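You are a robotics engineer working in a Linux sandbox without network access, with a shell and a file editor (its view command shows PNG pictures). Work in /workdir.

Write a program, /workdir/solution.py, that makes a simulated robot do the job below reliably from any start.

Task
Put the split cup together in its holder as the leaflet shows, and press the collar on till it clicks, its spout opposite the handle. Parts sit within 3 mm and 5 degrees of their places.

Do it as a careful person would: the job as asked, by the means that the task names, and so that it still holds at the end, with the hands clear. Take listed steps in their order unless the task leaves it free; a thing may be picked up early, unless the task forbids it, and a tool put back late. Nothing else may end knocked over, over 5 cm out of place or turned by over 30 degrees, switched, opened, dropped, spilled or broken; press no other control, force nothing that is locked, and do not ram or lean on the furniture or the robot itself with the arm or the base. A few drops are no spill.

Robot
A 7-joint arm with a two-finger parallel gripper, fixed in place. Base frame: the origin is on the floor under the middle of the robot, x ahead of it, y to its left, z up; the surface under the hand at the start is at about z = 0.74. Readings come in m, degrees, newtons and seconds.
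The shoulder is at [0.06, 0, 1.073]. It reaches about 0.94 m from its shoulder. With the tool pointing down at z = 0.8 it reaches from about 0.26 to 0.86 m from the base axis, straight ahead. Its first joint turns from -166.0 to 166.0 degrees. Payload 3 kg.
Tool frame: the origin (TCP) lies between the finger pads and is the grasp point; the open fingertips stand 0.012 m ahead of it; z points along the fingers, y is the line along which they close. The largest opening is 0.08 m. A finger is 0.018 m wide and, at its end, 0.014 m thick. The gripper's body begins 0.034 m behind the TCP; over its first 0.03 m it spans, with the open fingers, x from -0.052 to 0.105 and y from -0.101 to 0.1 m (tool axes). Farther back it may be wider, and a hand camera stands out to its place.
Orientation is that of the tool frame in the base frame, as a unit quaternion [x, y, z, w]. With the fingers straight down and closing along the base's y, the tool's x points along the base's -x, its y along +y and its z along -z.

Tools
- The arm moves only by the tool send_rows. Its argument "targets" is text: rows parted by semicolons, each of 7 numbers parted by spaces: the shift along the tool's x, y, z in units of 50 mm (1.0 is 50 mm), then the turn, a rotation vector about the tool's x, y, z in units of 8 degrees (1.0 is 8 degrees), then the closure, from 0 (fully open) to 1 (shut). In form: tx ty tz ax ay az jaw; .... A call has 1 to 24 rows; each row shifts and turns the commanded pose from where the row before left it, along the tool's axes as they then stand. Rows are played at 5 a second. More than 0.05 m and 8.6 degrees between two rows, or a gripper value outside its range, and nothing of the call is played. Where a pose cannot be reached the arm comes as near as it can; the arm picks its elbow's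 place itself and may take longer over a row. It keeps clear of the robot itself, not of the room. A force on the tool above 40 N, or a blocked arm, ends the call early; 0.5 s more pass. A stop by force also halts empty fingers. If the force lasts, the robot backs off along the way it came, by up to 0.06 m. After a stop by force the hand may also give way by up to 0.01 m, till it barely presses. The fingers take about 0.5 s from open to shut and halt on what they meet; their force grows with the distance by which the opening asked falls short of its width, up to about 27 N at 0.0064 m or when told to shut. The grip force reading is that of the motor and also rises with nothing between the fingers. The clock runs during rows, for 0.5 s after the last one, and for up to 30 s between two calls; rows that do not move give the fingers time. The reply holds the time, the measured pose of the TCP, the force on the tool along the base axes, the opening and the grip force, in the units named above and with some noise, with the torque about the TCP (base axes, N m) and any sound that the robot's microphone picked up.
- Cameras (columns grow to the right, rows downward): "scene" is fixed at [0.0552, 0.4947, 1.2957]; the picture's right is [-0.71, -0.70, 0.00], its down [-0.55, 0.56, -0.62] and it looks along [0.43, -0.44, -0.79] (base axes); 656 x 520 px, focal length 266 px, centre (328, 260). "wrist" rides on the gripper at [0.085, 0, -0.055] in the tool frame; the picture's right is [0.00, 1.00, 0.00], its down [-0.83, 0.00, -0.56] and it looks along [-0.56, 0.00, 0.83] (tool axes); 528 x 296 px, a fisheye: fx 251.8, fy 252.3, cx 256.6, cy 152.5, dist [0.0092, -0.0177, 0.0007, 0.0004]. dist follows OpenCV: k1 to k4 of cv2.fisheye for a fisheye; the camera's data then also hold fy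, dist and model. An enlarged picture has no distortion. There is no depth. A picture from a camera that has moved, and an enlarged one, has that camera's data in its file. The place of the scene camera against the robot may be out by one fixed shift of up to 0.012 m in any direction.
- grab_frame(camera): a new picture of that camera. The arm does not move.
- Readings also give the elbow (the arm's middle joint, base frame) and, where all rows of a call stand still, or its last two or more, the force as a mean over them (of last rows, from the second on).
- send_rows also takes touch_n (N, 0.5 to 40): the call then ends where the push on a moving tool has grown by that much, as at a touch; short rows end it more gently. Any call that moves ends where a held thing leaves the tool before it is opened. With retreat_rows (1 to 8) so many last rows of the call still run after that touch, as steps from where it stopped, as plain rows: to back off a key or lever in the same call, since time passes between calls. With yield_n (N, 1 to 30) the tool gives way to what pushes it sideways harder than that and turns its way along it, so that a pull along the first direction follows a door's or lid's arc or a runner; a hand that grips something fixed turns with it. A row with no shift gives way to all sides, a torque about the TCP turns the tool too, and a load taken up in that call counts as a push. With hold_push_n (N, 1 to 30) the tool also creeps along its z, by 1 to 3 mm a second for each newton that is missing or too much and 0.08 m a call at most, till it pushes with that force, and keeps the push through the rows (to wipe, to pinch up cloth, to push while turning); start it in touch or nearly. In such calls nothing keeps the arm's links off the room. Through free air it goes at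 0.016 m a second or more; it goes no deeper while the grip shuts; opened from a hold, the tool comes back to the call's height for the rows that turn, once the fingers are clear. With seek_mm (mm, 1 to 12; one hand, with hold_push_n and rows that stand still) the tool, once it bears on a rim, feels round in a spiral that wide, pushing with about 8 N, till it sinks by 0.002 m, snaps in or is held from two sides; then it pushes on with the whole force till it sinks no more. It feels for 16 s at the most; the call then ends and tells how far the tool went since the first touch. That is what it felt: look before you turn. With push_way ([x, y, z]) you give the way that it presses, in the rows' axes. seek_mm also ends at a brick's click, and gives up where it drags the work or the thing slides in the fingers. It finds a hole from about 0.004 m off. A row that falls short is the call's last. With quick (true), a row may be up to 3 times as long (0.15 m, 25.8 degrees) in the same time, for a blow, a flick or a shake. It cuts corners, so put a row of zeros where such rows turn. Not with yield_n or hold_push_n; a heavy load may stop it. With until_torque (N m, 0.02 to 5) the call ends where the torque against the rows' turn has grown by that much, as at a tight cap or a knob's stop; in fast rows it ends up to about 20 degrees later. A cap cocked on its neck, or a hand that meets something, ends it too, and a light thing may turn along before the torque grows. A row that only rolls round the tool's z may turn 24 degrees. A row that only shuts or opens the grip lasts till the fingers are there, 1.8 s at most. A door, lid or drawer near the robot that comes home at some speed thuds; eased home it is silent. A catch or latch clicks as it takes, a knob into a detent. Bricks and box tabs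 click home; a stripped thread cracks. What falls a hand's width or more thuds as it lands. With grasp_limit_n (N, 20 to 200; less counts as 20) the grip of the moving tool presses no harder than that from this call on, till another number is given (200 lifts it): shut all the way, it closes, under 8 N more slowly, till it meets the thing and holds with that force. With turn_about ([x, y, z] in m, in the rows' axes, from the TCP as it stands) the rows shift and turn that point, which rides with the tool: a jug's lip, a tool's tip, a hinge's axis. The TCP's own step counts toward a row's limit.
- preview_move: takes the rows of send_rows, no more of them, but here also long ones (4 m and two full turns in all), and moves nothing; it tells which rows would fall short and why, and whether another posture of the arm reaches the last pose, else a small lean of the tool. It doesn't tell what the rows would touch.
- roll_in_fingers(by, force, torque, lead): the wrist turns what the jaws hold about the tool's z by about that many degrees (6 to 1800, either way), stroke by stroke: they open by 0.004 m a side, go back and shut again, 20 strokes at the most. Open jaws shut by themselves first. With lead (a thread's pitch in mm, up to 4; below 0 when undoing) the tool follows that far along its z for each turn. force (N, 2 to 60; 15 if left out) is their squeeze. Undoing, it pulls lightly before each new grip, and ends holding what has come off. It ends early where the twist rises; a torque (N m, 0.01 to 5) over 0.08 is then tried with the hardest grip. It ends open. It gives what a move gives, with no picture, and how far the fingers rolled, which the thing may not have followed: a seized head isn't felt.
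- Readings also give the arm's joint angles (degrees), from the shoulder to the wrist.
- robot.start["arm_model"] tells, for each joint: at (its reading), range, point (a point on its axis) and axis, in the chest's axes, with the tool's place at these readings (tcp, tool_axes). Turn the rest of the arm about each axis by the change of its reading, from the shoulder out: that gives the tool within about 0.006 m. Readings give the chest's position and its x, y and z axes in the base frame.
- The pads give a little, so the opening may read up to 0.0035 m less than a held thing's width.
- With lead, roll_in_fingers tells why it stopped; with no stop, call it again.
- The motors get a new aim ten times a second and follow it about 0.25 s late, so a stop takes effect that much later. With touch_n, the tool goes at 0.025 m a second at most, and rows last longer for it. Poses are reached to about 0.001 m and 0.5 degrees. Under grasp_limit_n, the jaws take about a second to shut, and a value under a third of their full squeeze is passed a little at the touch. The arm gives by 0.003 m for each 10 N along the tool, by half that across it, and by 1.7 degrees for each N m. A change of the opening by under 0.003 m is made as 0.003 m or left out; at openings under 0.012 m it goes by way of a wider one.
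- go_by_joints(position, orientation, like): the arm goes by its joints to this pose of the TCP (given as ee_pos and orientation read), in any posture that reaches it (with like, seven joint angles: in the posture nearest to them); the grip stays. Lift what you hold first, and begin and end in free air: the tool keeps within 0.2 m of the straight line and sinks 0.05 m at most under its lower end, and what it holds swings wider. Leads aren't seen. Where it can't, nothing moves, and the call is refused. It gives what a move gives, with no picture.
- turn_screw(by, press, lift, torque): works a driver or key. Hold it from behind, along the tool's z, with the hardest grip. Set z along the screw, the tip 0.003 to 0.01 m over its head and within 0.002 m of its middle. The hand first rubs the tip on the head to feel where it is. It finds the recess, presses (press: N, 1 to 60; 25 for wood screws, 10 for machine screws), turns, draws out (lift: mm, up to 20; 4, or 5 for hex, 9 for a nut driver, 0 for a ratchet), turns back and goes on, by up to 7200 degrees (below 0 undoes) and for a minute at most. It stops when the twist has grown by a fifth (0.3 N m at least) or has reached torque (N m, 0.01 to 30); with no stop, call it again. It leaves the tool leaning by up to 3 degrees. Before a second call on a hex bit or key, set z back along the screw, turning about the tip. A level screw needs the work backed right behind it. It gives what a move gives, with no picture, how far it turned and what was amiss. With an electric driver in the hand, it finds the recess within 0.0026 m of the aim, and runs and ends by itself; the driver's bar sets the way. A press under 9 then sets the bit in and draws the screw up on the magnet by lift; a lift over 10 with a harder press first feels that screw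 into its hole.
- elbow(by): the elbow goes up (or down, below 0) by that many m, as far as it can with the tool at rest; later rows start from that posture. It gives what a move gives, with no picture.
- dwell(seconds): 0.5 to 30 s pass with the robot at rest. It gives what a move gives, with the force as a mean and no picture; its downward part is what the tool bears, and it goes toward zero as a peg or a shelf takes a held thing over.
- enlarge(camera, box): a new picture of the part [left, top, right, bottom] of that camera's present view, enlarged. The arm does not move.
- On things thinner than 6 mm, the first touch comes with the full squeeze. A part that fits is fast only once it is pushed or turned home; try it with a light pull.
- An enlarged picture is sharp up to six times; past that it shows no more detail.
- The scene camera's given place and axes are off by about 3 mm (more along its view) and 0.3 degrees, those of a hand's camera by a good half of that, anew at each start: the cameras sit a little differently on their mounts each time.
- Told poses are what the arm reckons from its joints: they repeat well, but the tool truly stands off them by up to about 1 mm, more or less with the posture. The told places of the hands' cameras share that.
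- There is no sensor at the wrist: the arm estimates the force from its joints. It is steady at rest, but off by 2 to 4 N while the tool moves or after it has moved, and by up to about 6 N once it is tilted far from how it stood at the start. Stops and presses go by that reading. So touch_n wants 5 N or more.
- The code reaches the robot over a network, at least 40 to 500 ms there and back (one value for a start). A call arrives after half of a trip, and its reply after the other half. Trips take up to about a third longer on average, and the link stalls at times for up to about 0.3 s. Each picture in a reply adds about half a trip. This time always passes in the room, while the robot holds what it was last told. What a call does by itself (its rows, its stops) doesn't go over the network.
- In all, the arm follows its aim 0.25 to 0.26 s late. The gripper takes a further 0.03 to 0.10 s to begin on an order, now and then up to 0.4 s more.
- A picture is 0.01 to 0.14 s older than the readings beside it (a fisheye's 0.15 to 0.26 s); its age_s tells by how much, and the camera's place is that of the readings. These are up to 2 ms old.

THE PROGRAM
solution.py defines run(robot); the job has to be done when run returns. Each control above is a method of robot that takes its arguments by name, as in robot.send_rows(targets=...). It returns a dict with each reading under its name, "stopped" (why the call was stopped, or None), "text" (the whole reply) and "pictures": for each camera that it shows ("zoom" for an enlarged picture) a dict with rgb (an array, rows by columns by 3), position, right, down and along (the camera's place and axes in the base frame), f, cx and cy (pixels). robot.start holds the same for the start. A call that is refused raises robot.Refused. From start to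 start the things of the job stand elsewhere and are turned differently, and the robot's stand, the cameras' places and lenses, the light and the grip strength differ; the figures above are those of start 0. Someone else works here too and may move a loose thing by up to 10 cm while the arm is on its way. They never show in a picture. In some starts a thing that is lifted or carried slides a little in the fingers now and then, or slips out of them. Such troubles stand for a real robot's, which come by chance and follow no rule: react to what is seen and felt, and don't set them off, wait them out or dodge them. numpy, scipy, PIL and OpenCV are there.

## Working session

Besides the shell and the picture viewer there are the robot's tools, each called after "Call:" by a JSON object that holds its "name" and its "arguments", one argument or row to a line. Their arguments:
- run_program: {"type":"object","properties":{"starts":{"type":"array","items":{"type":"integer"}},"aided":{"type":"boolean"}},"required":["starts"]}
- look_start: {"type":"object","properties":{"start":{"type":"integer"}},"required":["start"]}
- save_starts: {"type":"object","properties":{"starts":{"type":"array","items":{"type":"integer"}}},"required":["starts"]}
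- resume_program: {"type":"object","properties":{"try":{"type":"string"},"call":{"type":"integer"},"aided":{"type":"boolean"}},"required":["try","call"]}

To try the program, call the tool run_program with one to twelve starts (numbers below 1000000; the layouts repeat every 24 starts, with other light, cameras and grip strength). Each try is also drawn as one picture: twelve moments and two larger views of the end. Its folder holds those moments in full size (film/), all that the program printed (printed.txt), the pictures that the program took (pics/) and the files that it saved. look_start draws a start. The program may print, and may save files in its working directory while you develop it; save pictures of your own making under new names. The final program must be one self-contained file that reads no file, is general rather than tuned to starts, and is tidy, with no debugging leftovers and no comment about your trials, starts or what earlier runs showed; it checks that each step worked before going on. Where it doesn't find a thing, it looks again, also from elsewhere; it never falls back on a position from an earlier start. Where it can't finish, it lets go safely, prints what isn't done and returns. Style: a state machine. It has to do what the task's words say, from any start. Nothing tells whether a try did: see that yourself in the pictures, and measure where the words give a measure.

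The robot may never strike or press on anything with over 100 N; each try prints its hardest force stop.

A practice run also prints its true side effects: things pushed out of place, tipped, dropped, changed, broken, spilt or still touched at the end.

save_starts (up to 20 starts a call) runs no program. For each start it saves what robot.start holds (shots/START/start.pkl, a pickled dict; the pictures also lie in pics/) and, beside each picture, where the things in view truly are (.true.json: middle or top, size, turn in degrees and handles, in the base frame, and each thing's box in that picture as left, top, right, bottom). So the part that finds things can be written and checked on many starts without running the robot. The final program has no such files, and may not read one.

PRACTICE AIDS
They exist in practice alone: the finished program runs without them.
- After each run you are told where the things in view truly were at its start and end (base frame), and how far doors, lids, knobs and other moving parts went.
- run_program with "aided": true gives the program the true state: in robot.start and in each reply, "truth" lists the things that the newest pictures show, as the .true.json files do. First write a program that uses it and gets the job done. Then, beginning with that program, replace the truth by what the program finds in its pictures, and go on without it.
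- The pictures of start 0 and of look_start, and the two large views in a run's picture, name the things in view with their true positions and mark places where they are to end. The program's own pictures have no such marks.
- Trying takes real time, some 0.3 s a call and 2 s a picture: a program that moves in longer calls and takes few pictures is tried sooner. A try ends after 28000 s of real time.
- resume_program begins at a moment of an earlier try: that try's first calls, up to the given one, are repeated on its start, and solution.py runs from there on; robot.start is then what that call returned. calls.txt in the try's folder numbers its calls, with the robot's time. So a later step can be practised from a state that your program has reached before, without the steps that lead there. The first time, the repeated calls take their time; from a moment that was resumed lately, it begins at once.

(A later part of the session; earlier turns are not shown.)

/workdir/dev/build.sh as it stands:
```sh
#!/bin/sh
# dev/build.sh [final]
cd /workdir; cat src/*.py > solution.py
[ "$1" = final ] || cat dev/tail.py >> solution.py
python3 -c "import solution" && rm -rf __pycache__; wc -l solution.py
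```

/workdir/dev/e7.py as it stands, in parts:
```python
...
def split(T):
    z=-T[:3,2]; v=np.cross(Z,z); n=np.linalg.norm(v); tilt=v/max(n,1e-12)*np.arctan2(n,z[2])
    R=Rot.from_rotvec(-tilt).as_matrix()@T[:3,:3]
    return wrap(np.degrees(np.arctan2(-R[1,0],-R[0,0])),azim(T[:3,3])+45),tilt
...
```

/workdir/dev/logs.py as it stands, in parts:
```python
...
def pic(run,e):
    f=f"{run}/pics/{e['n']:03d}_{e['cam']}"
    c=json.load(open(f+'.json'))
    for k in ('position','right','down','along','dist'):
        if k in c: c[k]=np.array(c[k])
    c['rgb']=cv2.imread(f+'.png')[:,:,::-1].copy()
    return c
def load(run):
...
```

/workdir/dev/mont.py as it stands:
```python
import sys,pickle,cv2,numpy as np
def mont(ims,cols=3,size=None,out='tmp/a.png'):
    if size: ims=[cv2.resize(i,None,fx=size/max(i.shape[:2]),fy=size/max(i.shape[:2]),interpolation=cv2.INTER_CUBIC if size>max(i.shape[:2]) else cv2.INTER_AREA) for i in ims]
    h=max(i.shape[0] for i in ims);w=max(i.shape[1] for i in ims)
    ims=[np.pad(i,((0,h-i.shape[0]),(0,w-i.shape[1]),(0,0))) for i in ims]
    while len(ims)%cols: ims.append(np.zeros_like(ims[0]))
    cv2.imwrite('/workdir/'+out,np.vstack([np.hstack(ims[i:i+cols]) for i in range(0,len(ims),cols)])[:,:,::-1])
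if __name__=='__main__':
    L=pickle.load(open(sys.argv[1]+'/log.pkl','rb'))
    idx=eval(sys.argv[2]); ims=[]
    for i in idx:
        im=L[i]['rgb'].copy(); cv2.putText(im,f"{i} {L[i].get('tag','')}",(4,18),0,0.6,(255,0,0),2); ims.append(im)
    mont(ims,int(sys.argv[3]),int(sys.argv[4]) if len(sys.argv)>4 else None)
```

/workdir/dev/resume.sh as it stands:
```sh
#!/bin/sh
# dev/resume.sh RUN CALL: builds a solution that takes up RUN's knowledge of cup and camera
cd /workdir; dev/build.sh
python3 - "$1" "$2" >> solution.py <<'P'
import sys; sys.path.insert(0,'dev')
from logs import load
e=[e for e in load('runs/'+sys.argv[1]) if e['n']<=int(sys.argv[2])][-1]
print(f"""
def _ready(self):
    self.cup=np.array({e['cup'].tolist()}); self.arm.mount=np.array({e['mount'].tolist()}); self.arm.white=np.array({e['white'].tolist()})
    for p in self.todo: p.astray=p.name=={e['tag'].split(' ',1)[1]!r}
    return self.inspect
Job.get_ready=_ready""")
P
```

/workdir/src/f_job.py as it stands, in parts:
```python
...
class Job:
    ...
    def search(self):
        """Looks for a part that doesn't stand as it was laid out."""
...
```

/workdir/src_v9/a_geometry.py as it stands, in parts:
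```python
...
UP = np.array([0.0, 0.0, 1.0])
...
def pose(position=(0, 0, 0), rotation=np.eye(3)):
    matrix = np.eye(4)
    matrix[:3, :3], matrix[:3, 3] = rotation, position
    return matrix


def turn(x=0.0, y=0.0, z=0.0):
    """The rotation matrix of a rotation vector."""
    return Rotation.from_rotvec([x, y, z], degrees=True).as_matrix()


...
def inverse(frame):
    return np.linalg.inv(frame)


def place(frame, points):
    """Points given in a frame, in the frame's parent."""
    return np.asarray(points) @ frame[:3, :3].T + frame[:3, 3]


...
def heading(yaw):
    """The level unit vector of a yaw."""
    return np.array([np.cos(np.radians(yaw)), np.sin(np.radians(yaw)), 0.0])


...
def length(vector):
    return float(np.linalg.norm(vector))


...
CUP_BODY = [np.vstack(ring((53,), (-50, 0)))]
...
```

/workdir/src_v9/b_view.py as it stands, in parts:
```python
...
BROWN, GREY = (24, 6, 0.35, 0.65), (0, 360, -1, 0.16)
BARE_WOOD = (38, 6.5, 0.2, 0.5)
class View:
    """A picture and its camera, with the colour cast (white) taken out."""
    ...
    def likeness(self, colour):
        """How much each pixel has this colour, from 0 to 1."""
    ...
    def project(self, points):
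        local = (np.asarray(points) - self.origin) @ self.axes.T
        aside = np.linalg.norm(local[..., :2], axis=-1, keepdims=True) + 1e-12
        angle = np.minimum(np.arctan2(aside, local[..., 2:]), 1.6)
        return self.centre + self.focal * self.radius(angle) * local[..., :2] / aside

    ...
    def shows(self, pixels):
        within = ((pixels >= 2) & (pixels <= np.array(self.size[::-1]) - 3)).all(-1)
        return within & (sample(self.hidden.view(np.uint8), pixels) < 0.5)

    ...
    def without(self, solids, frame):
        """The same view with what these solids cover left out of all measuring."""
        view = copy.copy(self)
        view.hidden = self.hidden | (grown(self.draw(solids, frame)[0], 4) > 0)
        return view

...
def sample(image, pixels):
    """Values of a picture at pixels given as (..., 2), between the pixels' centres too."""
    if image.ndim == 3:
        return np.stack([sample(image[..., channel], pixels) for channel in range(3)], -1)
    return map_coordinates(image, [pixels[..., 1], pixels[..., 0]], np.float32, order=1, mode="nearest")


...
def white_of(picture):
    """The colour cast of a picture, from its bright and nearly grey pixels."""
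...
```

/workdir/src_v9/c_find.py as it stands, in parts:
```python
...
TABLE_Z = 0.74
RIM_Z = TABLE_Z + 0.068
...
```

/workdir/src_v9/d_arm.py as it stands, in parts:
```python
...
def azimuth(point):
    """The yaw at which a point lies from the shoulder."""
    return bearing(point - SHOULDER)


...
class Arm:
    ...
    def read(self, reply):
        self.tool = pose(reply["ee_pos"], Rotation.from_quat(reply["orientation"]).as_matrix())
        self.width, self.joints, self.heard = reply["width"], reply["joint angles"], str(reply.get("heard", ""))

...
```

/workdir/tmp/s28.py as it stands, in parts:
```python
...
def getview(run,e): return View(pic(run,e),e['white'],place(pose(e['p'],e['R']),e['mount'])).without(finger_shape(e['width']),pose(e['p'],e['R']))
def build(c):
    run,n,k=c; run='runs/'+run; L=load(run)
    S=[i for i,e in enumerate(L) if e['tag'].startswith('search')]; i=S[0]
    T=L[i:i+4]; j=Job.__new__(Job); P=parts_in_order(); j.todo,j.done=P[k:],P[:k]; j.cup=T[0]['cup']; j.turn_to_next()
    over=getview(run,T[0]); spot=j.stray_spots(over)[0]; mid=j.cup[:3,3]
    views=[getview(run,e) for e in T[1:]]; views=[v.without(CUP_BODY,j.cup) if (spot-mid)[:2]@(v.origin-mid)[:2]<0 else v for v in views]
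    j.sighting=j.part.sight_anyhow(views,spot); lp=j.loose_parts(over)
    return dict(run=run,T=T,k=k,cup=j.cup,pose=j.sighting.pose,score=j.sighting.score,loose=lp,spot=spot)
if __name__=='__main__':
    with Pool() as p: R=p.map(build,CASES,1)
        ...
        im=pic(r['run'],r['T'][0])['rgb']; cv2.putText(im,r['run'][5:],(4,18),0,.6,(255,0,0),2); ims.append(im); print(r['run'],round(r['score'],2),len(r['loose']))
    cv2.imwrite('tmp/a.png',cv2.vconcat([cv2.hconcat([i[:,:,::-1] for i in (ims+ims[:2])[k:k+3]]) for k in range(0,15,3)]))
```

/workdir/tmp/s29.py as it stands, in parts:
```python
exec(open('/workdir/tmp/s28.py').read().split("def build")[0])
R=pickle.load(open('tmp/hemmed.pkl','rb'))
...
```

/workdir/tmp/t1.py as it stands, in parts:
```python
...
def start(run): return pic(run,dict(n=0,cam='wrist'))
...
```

Call:
{"name": "resume_program", "arguments": {
  "try": "082_start70",
  "call": 33
}}

```text
start 70: the program ran to its end; ended at 538 s after 270 calls; force stops 0; side effects: none; picture: runs/103_start70/film.png
truly, at the start (base frame, m): short divider middle [0.382, 0.447, 0.775], turned -21.0 degrees; medium divider middle [0.348, 0.357, 0.775], turned -21.0 degrees; long divider middle [0.394, 0.477, 0.775], turned -21.0 degrees; medium divider middle [0.371, 0.417, 0.775], turned -21.0 degrees; short divider middle [0.36, 0.387, 0.775], turned -21.0 degrees; slide-in handle middle [0.468, 0.21, 0.756], turned -5.0 degrees; spout collar middle [0.633, 0.244, 0.752], turned 60.0 degrees; slotted block middle [0.371, 0.417, 0.751], turned -21.0 degrees; split cup body middle [0.528, 0.373, 0.777], turned -45.0 degrees; pouring strainer middle [0.129, 0.546, 0.757], turned -45.0 degrees
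truly, at the end (base frame, m): short divider middle [0.504, 0.35, 0.779], turned 140.0 degrees; medium divider middle [0.537, 0.389, 0.779], turned 140.0 degrees; long divider middle [0.526, 0.376, 0.779], turned 140.0 degrees; medium divider middle [0.514, 0.363, 0.779], turned 140.0 degrees; short divider middle [0.547, 0.403, 0.779], turned 140.0 degrees; slide-in handle middle [0.584, 0.327, 0.782], turned -40.0 degrees; spout collar middle [0.522, 0.379, 0.812], turned -41.0 degrees; split cup body middle [0.528, 0.374, 0.777], turned -40.0 degrees; slotted block middle [0.366, 0.419, 0.751], turned -19.0 degrees; split cup leaflet middle [0.754, 0.567, 0.873], turned -35.0 degrees
Done: the dividers and the handle are in their seats, and the collar has clicked. END t538 calls 270
```

```bash
cd /workdir && dev/resume.sh 079_start31 32
```

```text
1813 solution.py
```

Call:
{"name": "resume_program", "arguments": {
  "try": "079_start31",
  "call": 32
}}

```text
start 31: the program ran to its end; ended at 395 s after 224 calls; force stops 0; side effects: none; picture: runs/104_start31/film.png
truly, at the start (base frame, m): short divider middle [0.466, 0.462, 0.775], turned -80.0 degrees; medium divider middle [0.372, 0.445, 0.775], turned -80.0 degrees; long divider middle [0.498, 0.468, 0.775], turned -80.0 degrees; medium divider middle [0.435, 0.457, 0.775], turned -80.0 degrees; short divider middle [0.403, 0.451, 0.775], turned -80.0 degrees; slide-in handle middle [0.419, 0.151, 0.756], turned -106.0 degrees; spout collar middle [0.586, 0.122, 0.752], turned 61.0 degrees; split cup body middle [0.528, 0.302, 0.777], turned -45.0 degrees
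truly, at the end (base frame, m): short divider middle [0.549, 0.33, 0.779], turned -45.0 degrees; medium divider middle [0.537, 0.317, 0.779], turned -45.0 degrees; long divider middle [0.526, 0.306, 0.779], turned -45.0 degrees; medium divider middle [0.514, 0.293, 0.779], turned -45.0 degrees; short divider middle [0.502, 0.281, 0.779], turned -45.0 degrees; slide-in handle middle [0.58, 0.252, 0.782], turned -45.0 degrees; spout collar middle [0.522, 0.308, 0.812], turned -45.0 degrees; split cup body middle [0.528, 0.303, 0.777], turned -45.0 degrees; slotted block middle [0.431, 0.456, 0.751], turned -80.0 degrees; split cup leaflet middle [0.713, 0.512, 0.873], turned -54.0 degrees
Done: the dividers and the handle are in their seats, and the collar has clicked. END t395 calls 224
```

```bash
cd /workdir && for n in 101 102 103 104; do python3 dev/sum.py $n | cut -c1-500; done
```

```text
461 OK t450  lon:.f?ZD?ZVSCUlAI. | lon/salvage#28 touch [-0.4, -0.1, -4.2] [0.4, -0.8, 2.1] | sho/lift#128 slid -7.8 | col/align#205 slid -4.3
62 OK t505  lon:.f?ZD?ZVSCUlAI. | lon/salvage#27 touch [0.0, 0.0, -4.7] [-0.2, -0.5, 0.5]
70 OK t538  lon:.f?ZD?ZD?ZVSCUlAIAIAI. han:faglAI.H. | lon/salvage#43 touch [0.1, 0.7, -4.0] [0.8, -0.5, 1.9] | lon/insert#76 jam [0.3, 0.9, 0.2] | lon/insert#84 jam [0.7, -0.0, 0.3] | han/lift#210 slid -14.5
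31 OK t395  lon:.f?ZDf?ZVSCUlAI. | lon/salvage#44 touch [-0.4, 0.2, -4.0] [-5.2, -4.1, 18.6]
```

```bash
cd /workdir && sed -n 1,45p runs/103_start70/out.txt | cut -c1-150; sed -n 1,40p runs/104_start31/out.txt | cut -c1-150; cat dev/sheet.py
```

```text
inspect long divider #0 t0 Q [-8.9, -17.1, 46.7, 139.5, 15.6, 53.3, -12.0]
   cup [524.9, 376.4] -45.07 mount [-0.0, 1.3, 0.8]
find long divider #2 t55 Q [-7.3, 27.8, 45.2, 119.3, -28.5, 43.9, -79.2]
search long divider #2 t55 Q [-7.3, 27.8, 45.2, 119.3, -28.5, 43.9, -79.2]
   sight t61 n29 [462.0, 425.0, 755.0] 45.0 0.86
size_up long divider #10 t71 Q [-21.3, 46.3, 71.9, 117.8, -53.6, 58.5, -67.8]
   plan [20.0, 10.0, 29.0] w 0.058 tilt 29.0 goal [542.0, 376.0, 810.0]
drag long divider #11 t71 Q [-21.3, 46.3, 71.9, 117.8, -53.6, 58.5, -67.8]
   touch [0.2, -0.5, -23.5] [-0.5, -0.6, 1.7]
   OFF [-0.3, -0.1, 3.5, -0.6, 0.1, -0.1] [7.1, 61.2, 57.9, 86.6, -55.5, 64.0, -63.0]
search long divider #16 t93 Q [7.1, 61.2, 57.9, 86.6, -55.5, 64.0, -63.0]
   sight t91 n2 [484.0, 493.0, 742.0] 46.0 0.89
size_up long divider #26 t114
   plan [20.0, 10.0, 29.0] w 0.058 tilt 0.0 goal [542.0, 376.0, 810.0]
drag long divider #27 t114
   touch [-0.6, 0.0, -3.2] [-0.1, -1.4, 0.9]
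   OFF [0.5, 1.0, 4.8, -0.2, 0.0, -0.0] [39.1, 47.4, 17.6, 82.2, -16.2, 53.0, 1.2]
search long divider #33 t141
   sight t90 n1 [486.0, 554.0, 742.0] 46.0 0.92
size_up long divider #42 t157 Q [12.8, 43.0, 45.7, 95.0, -35.6, 57.4, -81.1]
   plan [0.0, 10.0, 29.0] w 0.058 tilt 0.0 goal [542.0, 376.0, 810.0]
salvage long divider #43 t157 Q [12.8, 43.0, 45.7, 95.0, -35.6, 57.4, -81.1]
   touch [0.1, 0.7, -4.0] [0.8, -0.5, 1.9]
set_down long divider #49 t180
scoop long divider #56 t193
stand_up long divider #63 t206
   touch [-0.2, -0.6, -0.8] [0.3, -0.3, 0.4]
pinch long divider #68 t216
   hold [0.7, 0.0, -0.1, 0.0, -0.2, 0.0] w 0.0023 sup 0.79 ov 29.9
lift long divider #70 t217
   hold [0.7, -0.0, -0.1, -0.0, -0.2, 0.0] w 0.0023 sup 0.76 ov 29.9
align long divider #73 t220
   hold [0.7, 0.0, 0.1, 0.0, -0.2, 0.0] w 0.0023 sup 0.74 ov 30.1
insert long divider #76 t223
   mouth [-0.0, 0.1, 3.2]  [-0.2, 0.0, -0.1]
   mouth [0.3, 0.9, 0.2] touch [-0.2, -0.1, -0.2]
align long divider #80 t230
   hold [0.7, 0.0, 0.3, 0.0, -0.2, 0.0] w 0.0023 sup 0.76 ov 30.3
insert long divider #84 t232
   mouth [0.3, -0.2, 2.7]  [-0.3, -0.0, -0.1]
   mouth [0.7, -0.0, 0.3] touch [-0.3, -0.0, -0.1]
align long divider #88 t239
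   hold [0.7, -0.0, 0.4, -0.0, -0.2, 0.0] w 0.0023 sup 0.71 ov 30.4
insert long divider #95 t244
   mouth [0.4, 0.4, 2.2]  [0.2, 0.3, -0.1]
inspect long divider #0 t0
   cup [525.1, 305.6] -45.08 mount [0.4, -0.2, -3.0]
find long divider #2 t46
search long divider #2 t46
   sight t89 n1 [375.0, 373.0, 741.0] 10.0 0.92
size_up long divider #10 t61 Q [-39.0, 46.3, 85.6, 136.8, -59.0, 56.9, -62.4]
   plan [-20.0, 10.0, 29.0] w 0.058 tilt 0.0 goal [542.0, 306.0, 810.0]
drag long divider #11 t61 Q [-39.0, 46.3, 85.6, 136.8, -59.0, 56.9, -62.4]
find medium divider #11 t61 Q [-39.0, 46.3, 85.6, 136.8, -59.0, 56.9, -62.4]
   sight t0 n90 [373.0, 448.0, 783.0] 100.0 0.79
approach medium divider #14 t77
   sight t0 n90 [372.0, 447.0, 776.0] 100.0 0.79
   grip [0.0, 0.0, 40.0] 180.0 lean 0.0
grasp medium divider #16 t80
pinch medium divider #18 t87
   hold [-1.0, -0.0, 0.3, -0.0, -0.1, -0.0] w 0.0027 sup 0.62 ov 30.3
lift medium divider #20 t88
   hold [-1.0, 0.0, 0.3, 0.0, -0.1, -0.0] w 0.0027 sup 0.78 ov 30.3
align medium divider #23 t91
   hold [-1.0, -0.0, -0.0, -0.0, -0.1, 0.0] w 0.0027 sup 0.92 ov 30.0
insert medium divider #26 t94
   mouth [0.1, -0.0, 2.7]  [0.1, -0.1, -0.1]
   mouth [-0.2, -0.2, -26.8]  [0.1, -0.1, -0.1]
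inspect medium divider #32 t103
   cup [525.1, 305.3] -44.99 mount [0.4, -0.2, -3.0]
find long divider #35 t105
search long divider #35 t105
   sight t88 n178 [375.0, 372.0, 741.0] -170.0 0.96
size_up long divider #43 t120 Q [-6.5, 6.0, 52.5, 141.5, -8.3, 35.0, -96.7]
   plan [-20.0, 10.0, 29.0] w 0.058 tilt 0.0 goal [542.0, 305.0, 810.0]
salvage long divider #44 t120 Q [-6.5, 6.0, 52.5, 141.5, -8.3, 35.0, -96.7]
   touch [-0.4, 0.2, -4.0] [-5.2, -4.1, 18.6]
set_down long divider #50 t143
scoop long divider #57 t156
stand_up long divider #64 t168
pinch long divider #69 t177
   hold [0.5, -0.0, 1.0, -0.0, -0.1, -0.0] w 0.0027 sup 0.65 ov 31.0
lift long divider #71 t178
   hold [0.5, -0.0, 1.2, -0.0, -0.1, -0.0] w 0.0027 sup 0.64 ov 31.2
align long divider #74 t181
import sys,glob,os
from PIL import Image, ImageDraw
run,lo,hi=sys.argv[1],int(sys.argv[2]),int(sys.argv[3]); W=int(sys.argv[4]) if len(sys.argv)>4 else 200; kind=sys.argv[5] if len(sys.argv)>5 else 'zoom'
fs=sorted(glob.glob(f'runs/{run}/pics/*.png'))
sel=[f for f in fs if lo<=int(os.path.basename(f)[:3])<=hi and kind in f]
cols=1600//W; H=W if kind=='zoom' else W*9//16
im=Image.new('RGB',(cols*W,((len(sel)+cols-1)//cols)*H))
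for i,f in enumerate(sel):
    a=Image.open(f).convert('RGB'); a.thumbnail((W,H)); im.paste(a,((i%cols)*W,(i//cols)*H))
    ImageDraw.Draw(im).text(((i%cols)*W+2,(i//cols)*H+2),os.path.basename(f)[:3],fill=(255,0,0))
im.save('tmp/sheet.png'); print(len(sel))
```

```bash
cd /workdir && python3 dev/sheet.py 103_start70 34 90 400 2>&1 | tail -3
```

```text
7
```

```bash
cd /workdir && python3 dev/sheet.py 103_start70 0 200 528 wrist; ls runs/103_start70/film
```

```text
6
00_0s.png
01_25s.png
02_51s.png
03_84s.png
04_114s.png
05_149s.png
06_185s.png
07_232s.png
08_286s.png
09_355s.png
10_438s.png
11_538s.png
```

View /workdir/tmp/sheet.png

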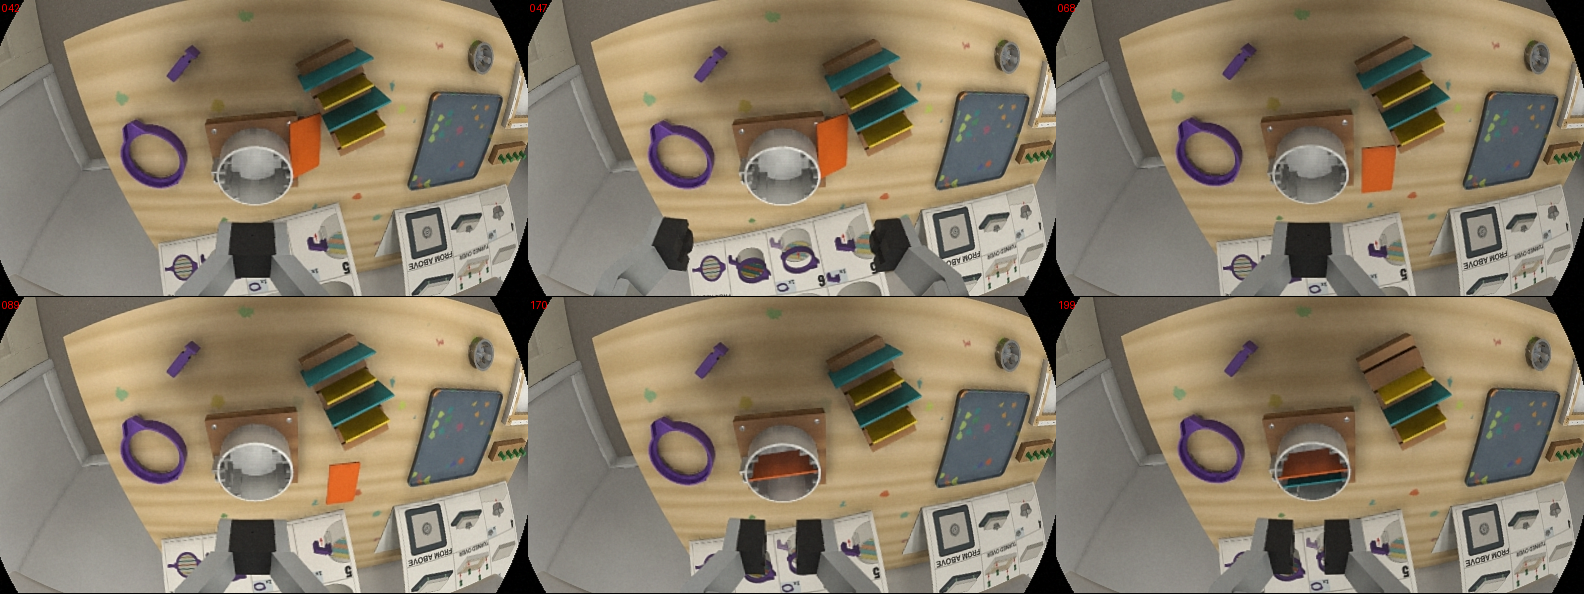

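```bash
cd /workdir && cat > tmp/s30.py <<'E'
exec(open('/workdir/tmp/s28.py').read().split("def build")[0])
TRUE={13:(.163,.996,5),14:(.703,.573,-50),15:(.828,.571,-43),16:(1.085,-.062,-93),17:(.717,.67,-46),18:(.807,.531,-39),19:(.71,.588,-38),20:(.172,.963,14),21:(.675,.604,-53),22:(.744,.549,-31),23:(.184,.934,-5),0:(.648,.547,-39),1:(.215,1.03,15),2:(.852,.645,-62),3:(.713,.598,-41),4:(.19,.961,8),5:(.158,.872,-9),6:(.867,.635,-45),7:(.713,.512,-54),8:(.13,1.007,1),9:(.83,.575,-35),10:(.226,.955,12),11:(.75,.63,-55),12:(.225,.908,13)}
def feet(view,cup):
    ahead=heading(azimuth(cup)); side=np.cross(UP,ahead)
    table=cup*(1,1,0)+TABLE_Z*UP+np.arange(-0.28,0.285,0.01)[:,None,None]*side+np.arange(0.06,0.33,0.003)[:,None]*ahead
    view=view.without(CUP_BODY,pose(cup))
    px=view.project(table); wood=sample(view.likeness(BARE_WOOD),px)*view.shows(px); v=sample(view.hsv[...,2],px)
    paper=sample(view.likeness(GREY),px)*view.shows(px)*(v>0.8*np.median(v[wood>.5]))
    edge=np.minimum(cv2.blur(np.float32(wood),(4,1))[:,:-6],cv2.blur(np.float32(paper),(4,1))[:,6:])
    return np.array([row[3+np.argmax(e)] for row,e in zip(table,edge) if e.max()>.6]).reshape(-1,3)
def one(run):
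    k=int(re.search(r'start(\d+)',run).group(1))
    with contextlib.redirect_stdout(io.StringIO()) as b: L=load(run)
    if b.getvalue(): return
    S=[e for e in L if e['tag'].startswith('survey')]; G=[e for e in L if e['tag'].startswith('inspect')]
    if not S or not G: return
    v=getview(run,S[-1]); cup=G[0]['cup'][:3,3]; f=feet(v,cup); x,y,a=TRUE[k%24]
    loc=place(inverse(pose((x,y,0),turn(z=a))),f); loc[:,1]+=.093
    im=pic(run,S[-1])['rgb']
    for p in v.project(f): cv2.circle(im,tuple(int(q) for q in p),2,(255,0,0),-1)
    cv2.putText(im,run[5:],(4,18),0,.6,(255,0,0),2)
    return run,loc,im
if __name__=='__main__':
    runs=sorted(r[:-8] for r in glob.glob('runs/09[289]*/log.pkl')+glob.glob('runs/100*/log.pkl')+glob.glob('runs/08[23]*/log.pkl'))
    with Pool() as p: R=[r for r in p.map(one,runs,1) if r]
    for run,loc,im in R:
        on=(abs(loc[:,0])<.215)&(abs(loc[:,1])<.012); front=(abs(loc[:,0])<.215)&(loc[:,1]<=-.012)
        print(run[5:],'n',len(loc),'on',on.sum(),'front',front.sum(),'dy %.1f'%(np.median(loc[on,1])*1000) if on.any() else '', (loc[on,0].min().round(2),loc[on,0].max().round(2)) if on.any() else '',end=' | ')
    ims=[r[2][:,:,::-1] for r in R[::6]][:12]
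    cv2.imwrite('tmp/a.png',cv2.vconcat([cv2.hconcat(ims[k:k+3]) for k in range(0,len(ims)-2,3)]))
E
time python3 tmp/s30.py | sed 's/np.float64//g'
```

```text
082_start37 n 41 on 39 front 0 dy 3.3 ((-0.21), (0.21)) | 082_start49 n 40 on 37 front 0 dy 7.4 ((-0.21), (0.2)) | 082_start50 n 40 on 34 front 0 dy 0.8 ((-0.13), (0.21)) | 082_start51 n 38 on 36 front 0 dy 0.7 ((-0.15), (0.2)) | 082_start55 n 35 on 32 front 0 dy -2.7 ((-0.13), (0.21)) | 082_start57 n 33 on 33 front 0 dy 3.5 ((-0.17), (0.19)) | 082_start59 n 39 on 39 front 0 dy 2.4 ((-0.2), (0.18)) | 082_start62 n 39 on 36 front 0 dy 1.5 ((-0.15), (0.21)) | 082_start65 n 38 on 0 front 37   | 082_start67 n 38 on 36 front 0 dy 3.5 ((-0.16), (0.2)) | 082_start69 n 38 on 38 front 0 dy 2.6 ((-0.16), (0.21)) | 082_start70 n 36 on 34 front 0 dy 2.8 ((-0.21), (0.17)) | 083_start48 n 36 on 36 front 0 dy 2.1 ((-0.21), (0.17)) | 083_start52 n 34 on 32 front 0 dy -3.1 ((-0.13), (0.21)) | 083_start54 n 38 on 38 front 0 dy -3.9 ((-0.16), (0.21)) | 083_start56 n 33 on 30 front 0 dy 3.3 ((-0.1), (0.21)) | 083_start58 n 27 on 23 front 0 dy 1.6 ((-0.12), (0.2)) | 083_start60 n 40 on 37 front 0 dy 2.9 ((-0.21), (0.21)) | 083_start63 n 36 on 35 front 0 dy -2.0 ((-0.21), (0.19)) | 083_start64 n 34 on 34 front 0 dy 5.2 ((-0.18), (0.15)) | 083_start66 n 37 on 35 front 0 dy -0.5 ((-0.21), (0.18)) | 083_start68 n 39 on 37 front 1 dy 4.0 ((-0.21), (0.19)) | 083_start72 n 36 on 36 front 0 dy 5.4 ((-0.21), (0.17)) | 083_start73 n 39 on 34 front 0 dy -1.3 ((-0.21), (0.2)) | 092_start10299 n 40 on 35 front 0 dy 1.4 ((-0.15), (0.2)) | 092_start11324 n 37 on 36 front 0 dy 4.5 ((-0.19), (0.2)) | 092_start424 n 33 on 33 front 0 dy -1.8 ((-0.17), (0.15)) | 092_start425 n 39 on 0 front 37   | 092_start426 n 37 on 36 front 0 dy 0.4 ((-0.21), (0.18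)) | 092_start427 n 38 on 37 front 0 dy -2.0 ((-0.16), (0.21)) | 092_start429 n 38 on 38 front 0 dy 3.5 ((-0.17), (0.21)) | 092_start430 n 36 on 35 front 0 dy -3.4 ((-0.21), (0.16)) | 092_start431 n 36 on 34 front 0 dy -2.8 ((-0.13), (0.21)) | 092_start432 n 35 on 35 front 0 dy 3.1 ((-0.21), (0.17)) | 092_start433 n 39 on 36 front 0 dy 0.6 ((-0.21), (0.2)) | 098_start428 n 36 on 35 front 0 dy -1.1 ((-0.21), (0.19)) | 098_start434 n 40 on 34 front 0 dy 4.1 ((-0.13), (0.21)) | 098_start435 n 40 on 36 front 0 dy 3.1 ((-0.15), (0.21)) | 098_start436 n 33 on 32 front 0 dy -6.7 ((-0.13), (0.21)) | 098_start437 n 38 on 35 front 0 dy -0.1 ((-0.15), (0.21)) | 098_start438 n 39 on 39 front 0 dy 1.9 ((-0.17), (0.21)) | 098_start439 n 36 on 33 front 0 dy 0.4 ((-0.13), (0.2)) | 098_start440 n 32 on 30 front 0 dy -1.6 ((-0.09), (0.21)) | 098_start441 n 33 on 33 front 0 dy -0.6 ((-0.17), (0.19)) | 098_start442 n 25 on 21 front 0 dy -1.4 ((-0.11), (0.2)) | 098_start443 n 39 on 39 front 0 dy 0.2 ((-0.2), (0.18)) | 098_start444 n 42 on 37 front 0 dy 1.2 ((-0.21), (0.21)) | 099_start445 n 41 on 38 front 0 dy 1.0 ((-0.21), (0.2)) | 099_start446 n 37 on 35 front 0 dy 3.0 ((-0.15), (0.21)) | 099_start447 n 35 on 34 front 0 dy -0.6 ((-0.21), (0.18)) | 099_start448 n 33 on 33 front 0 dy -3.8 ((-0.17), (0.15)) | 099_start449 n 39 on 0 front 38   | 099_start450 n 37 on 36 front 0 dy 4.4 ((-0.21), (0.18)) | 099_start451 n 39 on 37 front 0 dy 1.4 ((-0.16), (0.21)) | 099_start452 n 35 on 34 front 0 dy 5.7 ((-0.17), (0.19)) | 099_start453 n 40 on 39 front 0 dy 2.9 ((-0.17), (0.21)) | 099_start454 n 38 on 35 front 0 dy -2.2 ((-0.21), (0.16)) | 099_start455 n 35 on 33 front 0 dy 0.2 ((-0.12), (0.21)) | 099_start456 n 35 on 35 front 0 dy -4.5 ((-0.2), (0.18)) | 100_start457 n 41 on 37 front 0 dy 0.4 ((-0.21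), (0.2)) | 100_start458 n 39 on 33 front 0 dy 3.2 ((-0.12), (0.2)) | 100_start459 n 39 on 36 front 0 dy -0.6 ((-0.15), (0.2)) | 100_start460 n 33 on 32 front 0 dy -2.6 ((-0.13), (0.21)) | 100_start461 n 39 on 36 front 0 dy -0.0 ((-0.15), (0.21)) | 100_start462 n 39 on 38 front 0 dy -1.2 ((-0.17), (0.2)) | 100_start463 n 37 on 33 front 0 dy -3.1 ((-0.13), (0.2)) | 100_start464 n 33 on 30 front 0 dy 6.2 ((-0.1), (0.21)) | 100_start465 n 33 on 33 front 0 dy 5.7 ((-0.17), (0.19)) | 100_start466 n 26 on 23 front 0 dy 1.8 ((-0.12), (0.21)) | 100_start467 n 38 on 38 front 0 dy 6.3 ((-0.19), (0.18)) | 100_start468 n 40 on 35 front 0 dy 8.2 ((-0.2), (0.2)) | 
real	0m1.382s
user	0m2.005s
sys	0m0.266s
```

View /workdir/tmp/a.png

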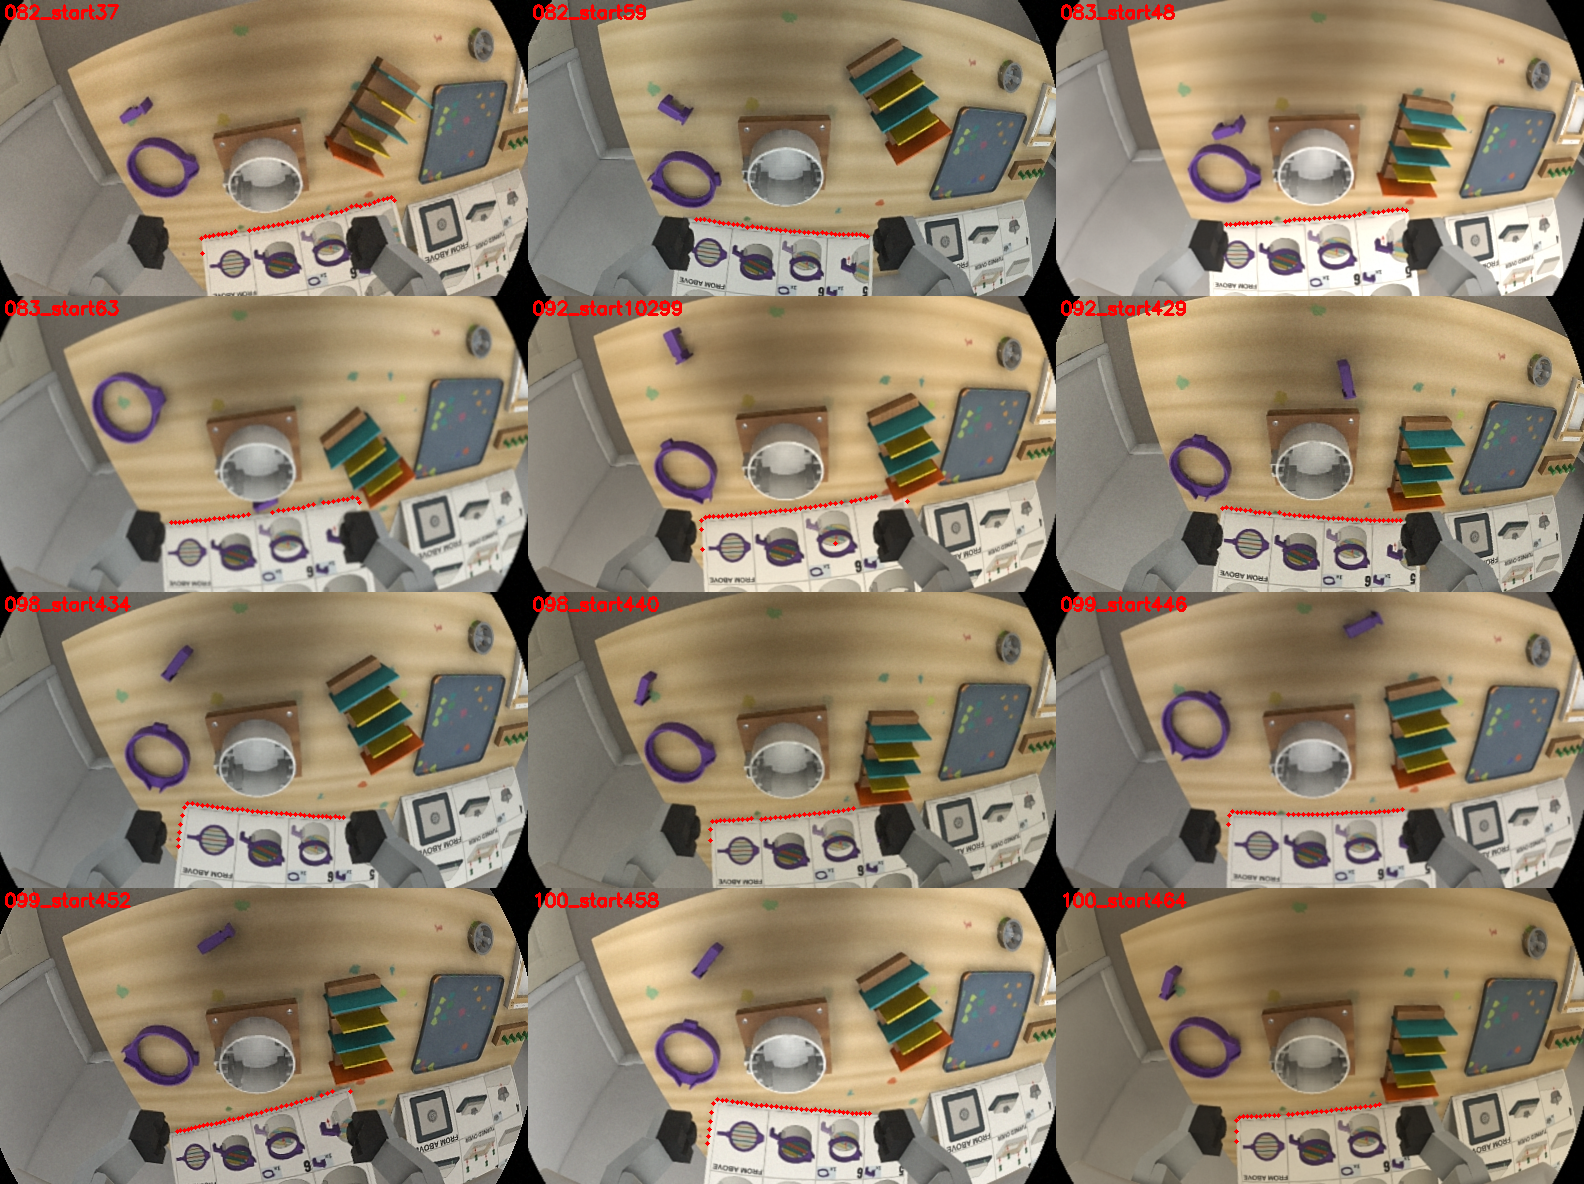

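```bash
cd /workdir && cat > tmp/s31.py <<'E'
exec(open('/workdir/tmp/s30.py').read().split("if __name__")[0])
for run in ('runs/099_start449','runs/092_start425','runs/082_start65'):
    r,loc,im=one(run); ok=abs(loc[:,0])<.2; print(run,np.polyfit(loc[ok,0],loc[ok,1],1).round(3))
E
python3 tmp/s31.py; grep -n -A22 "^find handle" runs/099_start449/out.txt | cut -c1-170 | head -40; python3 - <<'E'
import glob,json
for f in sorted(glob.glob('/workdir/shots/*/pics/000_*.true.json')):
    k=int(f.split('/')[3])
    if k%24==17:
        t=json.load(open(f)); L=t if isinstance(t,list) else t['things']
        print(k,[x for x in L if 'leaflet' in x['name']][:1])
E
```

```text
runs/099_start449 [ 0.155 -0.051]
runs/092_start425 [ 0.151 -0.048]
runs/082_start65 [ 0.16  -0.047]
94:find handle #134 t200
95-   sight t0 n90 [581.0, 734.0, 756.0] -72.0 0.75
96-approach handle #136 t204
97-   OFF [-5.3, -9.0, -10.0, 1.8, -0.8, -0.3] [43.6, 80.5, 31.0, 34.3, -40.4, 35.3, -42.0]
98-   sight t0 n90 [560.0, 765.0, 756.0] -81.0 0.28
99-   grip [1.0, 0.0, 20.0] 180.0 lean 39.8
100:find handle #138 t210
101-   OFF [4.9, 8.8, 9.7, -1.7, 0.8, 0.0] [43.3, 79.4, 31.4, 35.2, -39.7, 37.3, -42.6]
102-   sight t0 n90 [540.0, 519.0, 756.0] 95.0 0.89
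103-approach handle #141 t216
104-   sight t0 n90 [539.0, 518.0, 756.0] 96.0 0.86
105-   grip [1.0, 0.0, 36.0] -0.0 lean 0.0
106-grasp handle #143 t220
107-pinch handle #145 t226
108-   hold [0.1, 0.0, -0.5, 0.0, -0.1, -0.0] w 0.0131 sup 1.0 ov 7.5
109-lift handle #147 t227
110-   hold [0.1, -0.0, -0.6, 0.1, -0.0, -0.2] w 0.0131 sup 1.0 ov 7.4
111-align handle #150 t231
112-   hold [0.1, -0.1, -0.5, -0.0, -0.0, -0.1] w 0.0131 sup 0.71 ov 7.5
113-insert handle #153 t236
114-   mouth [-0.6, -0.1, 2.5]  [0.1, 0.0, 0.0]
115-   mouth [-0.2, 0.1, 2.6]  [0.1, 0.0, 0.0]
116-   mouth [-0.0, 0.6, -32.5]  [0.1, 0.1, 0.1]
117-inspect handle #161 t251
118-   cup [489.6, 411.1] -45.42 mount [-0.8, 0.1, -0.2]
119-find collar #165 t259 Q [-2.9, 26.9, 45.3, 120.4, -28.3, 43.7, -74.2]
120-   sight t0 n90 [607.0, 300.0, 752.0] -103.0 0.92
121-approach collar #167 t263 Q [-5.9, -18.2, 48.3, 139.6, 16.8, 54.0, -12.7]
122-   sight t0 n90 [607.0, 300.0, 752.0] -103.0 0.93
17 []
17 []
209 []
209 []
233 []
233 []
```

View /workdir/runs/099_start449/film.png

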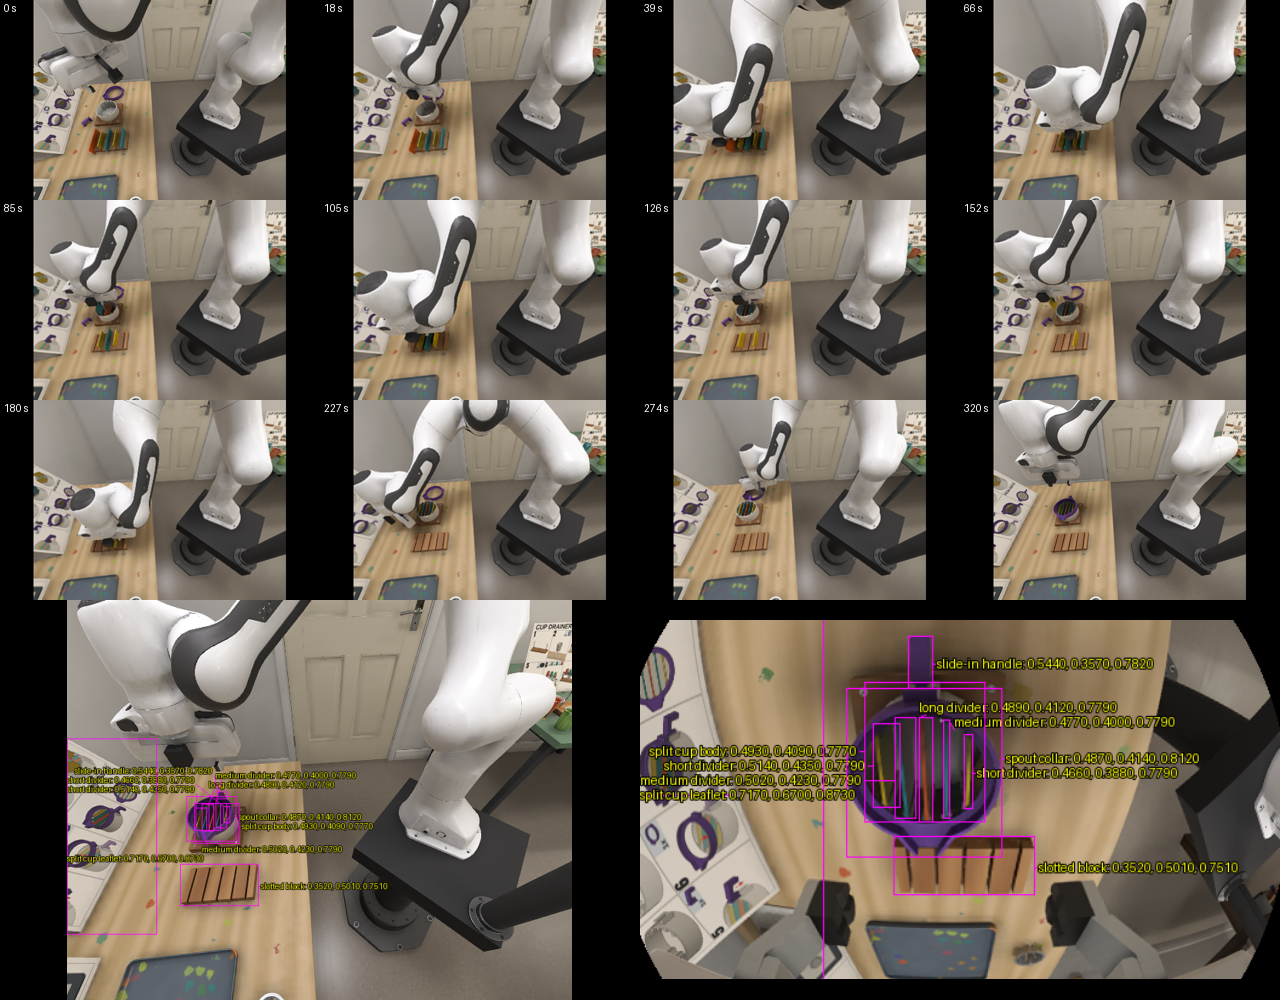

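```bash
cd /workdir && cat > tmp/s32.py <<'E'
exec(open('/workdir/tmp/s30.py').read().split("def one")[0])
from scipy.stats import theilslopes
CUP={}
for f in sorted(glob.glob('runs/09[89]*/out.txt')+glob.glob('runs/100*/out.txt')):
    m=re.search(r'cup \[(-?[\d.]+), (-?[\d.]+)\]',open(f).read()); CUP[int(re.search(r'start(\d+)',f).group(1))%24]=np.array([float(m.group(1))/1e3,float(m.group(2))/1e3,RIM_Z])
def line(f,cup,k):
    c=json.load(open(f[:-4]+'.json')); c['rgb']=cv2.imread(f)[:,:,::-1].copy()
    if abs(c['position'][2]-1.075)>.01 or length((np.array(c['position'])-cup+.225*heading(azimuth(cup)))[:2])>.04: return
    v=View(c,white_of(c)); ft=feet(v,cup); x,y,a=TRUE[k]
    loc=place(inverse(pose((x,y,0),turn(z=a))),ft); loc[:,1]+=.093; loc=loc[abs(loc[:,0])<.2]
    if len(loc)<10: return
    s,o=theilslopes(loc[:,1],loc[:,0],method='joint')[:2]; return round(o*1000),round(np.degrees(s))
def one(run):
    k=int(re.search(r'start(\d+)',run).group(1))%24
    fs=sorted(glob.glob(run+'/pics/*_wrist.png'),key=lambda f:int(f.split('/')[-1].split('_')[0]))[1:]
    a=next(filter(None,(line(f,CUP[k],k) for f in fs)),None); b=next(filter(None,(line(f,CUP[k],k) for f in fs[::-1])),None)
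    return run,k,a,b
if __name__=='__main__':
    runs=[r for r in sorted(glob.glob('runs/*_start*')) if int(r[5:8])>=int(sys.argv[1])]
    with Pool() as p: R=p.map(one,runs,4)
    ok=[r for r in R if r[2] and r[3]]; print(len(R),len(ok))
    for run,k,a,b in ok:
        if abs(a[0]-b[0])>12 or abs(a[1]-b[1])>4: print(run,'layout',k,a,b)
E
time python3 tmp/s32.py 24
```

```text
424 409
runs/040_start0 layout 0 (2, -1) (78, 1)
runs/040_start3 layout 3 (-1, 0) (29, -6)
runs/041_start4 layout 4 (-8, 1) (6, -2)
runs/042_start12 layout 12 (4, 0) (62, -12)
runs/047_start12 layout 12 (4, 0) (35, -8)
runs/047_start5 layout 5 (0, 0) (55, 5)
runs/054_start21 layout 21 (-2, 0) (26, -6)
runs/055_start3 layout 3 (-1, 0) (35, -7)
runs/057_start3 layout 3 (-1, 0) (25, -6)
runs/079_start38 layout 14 (-3, 0) (14, -3)
runs/082_start70 layout 22 (3, 1) (19, -3)
runs/099_start449 layout 17 (-50, 8) (2, 0)
runs/103_start70 layout 22 (2, 0) (23, -4)
real	0m29.402s
user	0m53.749s
sys	0m2.125s
```

```bash
cd /workdir && python3 dev/sheet.py 099_start449 134 150 800 wrist
```

```text
1
```

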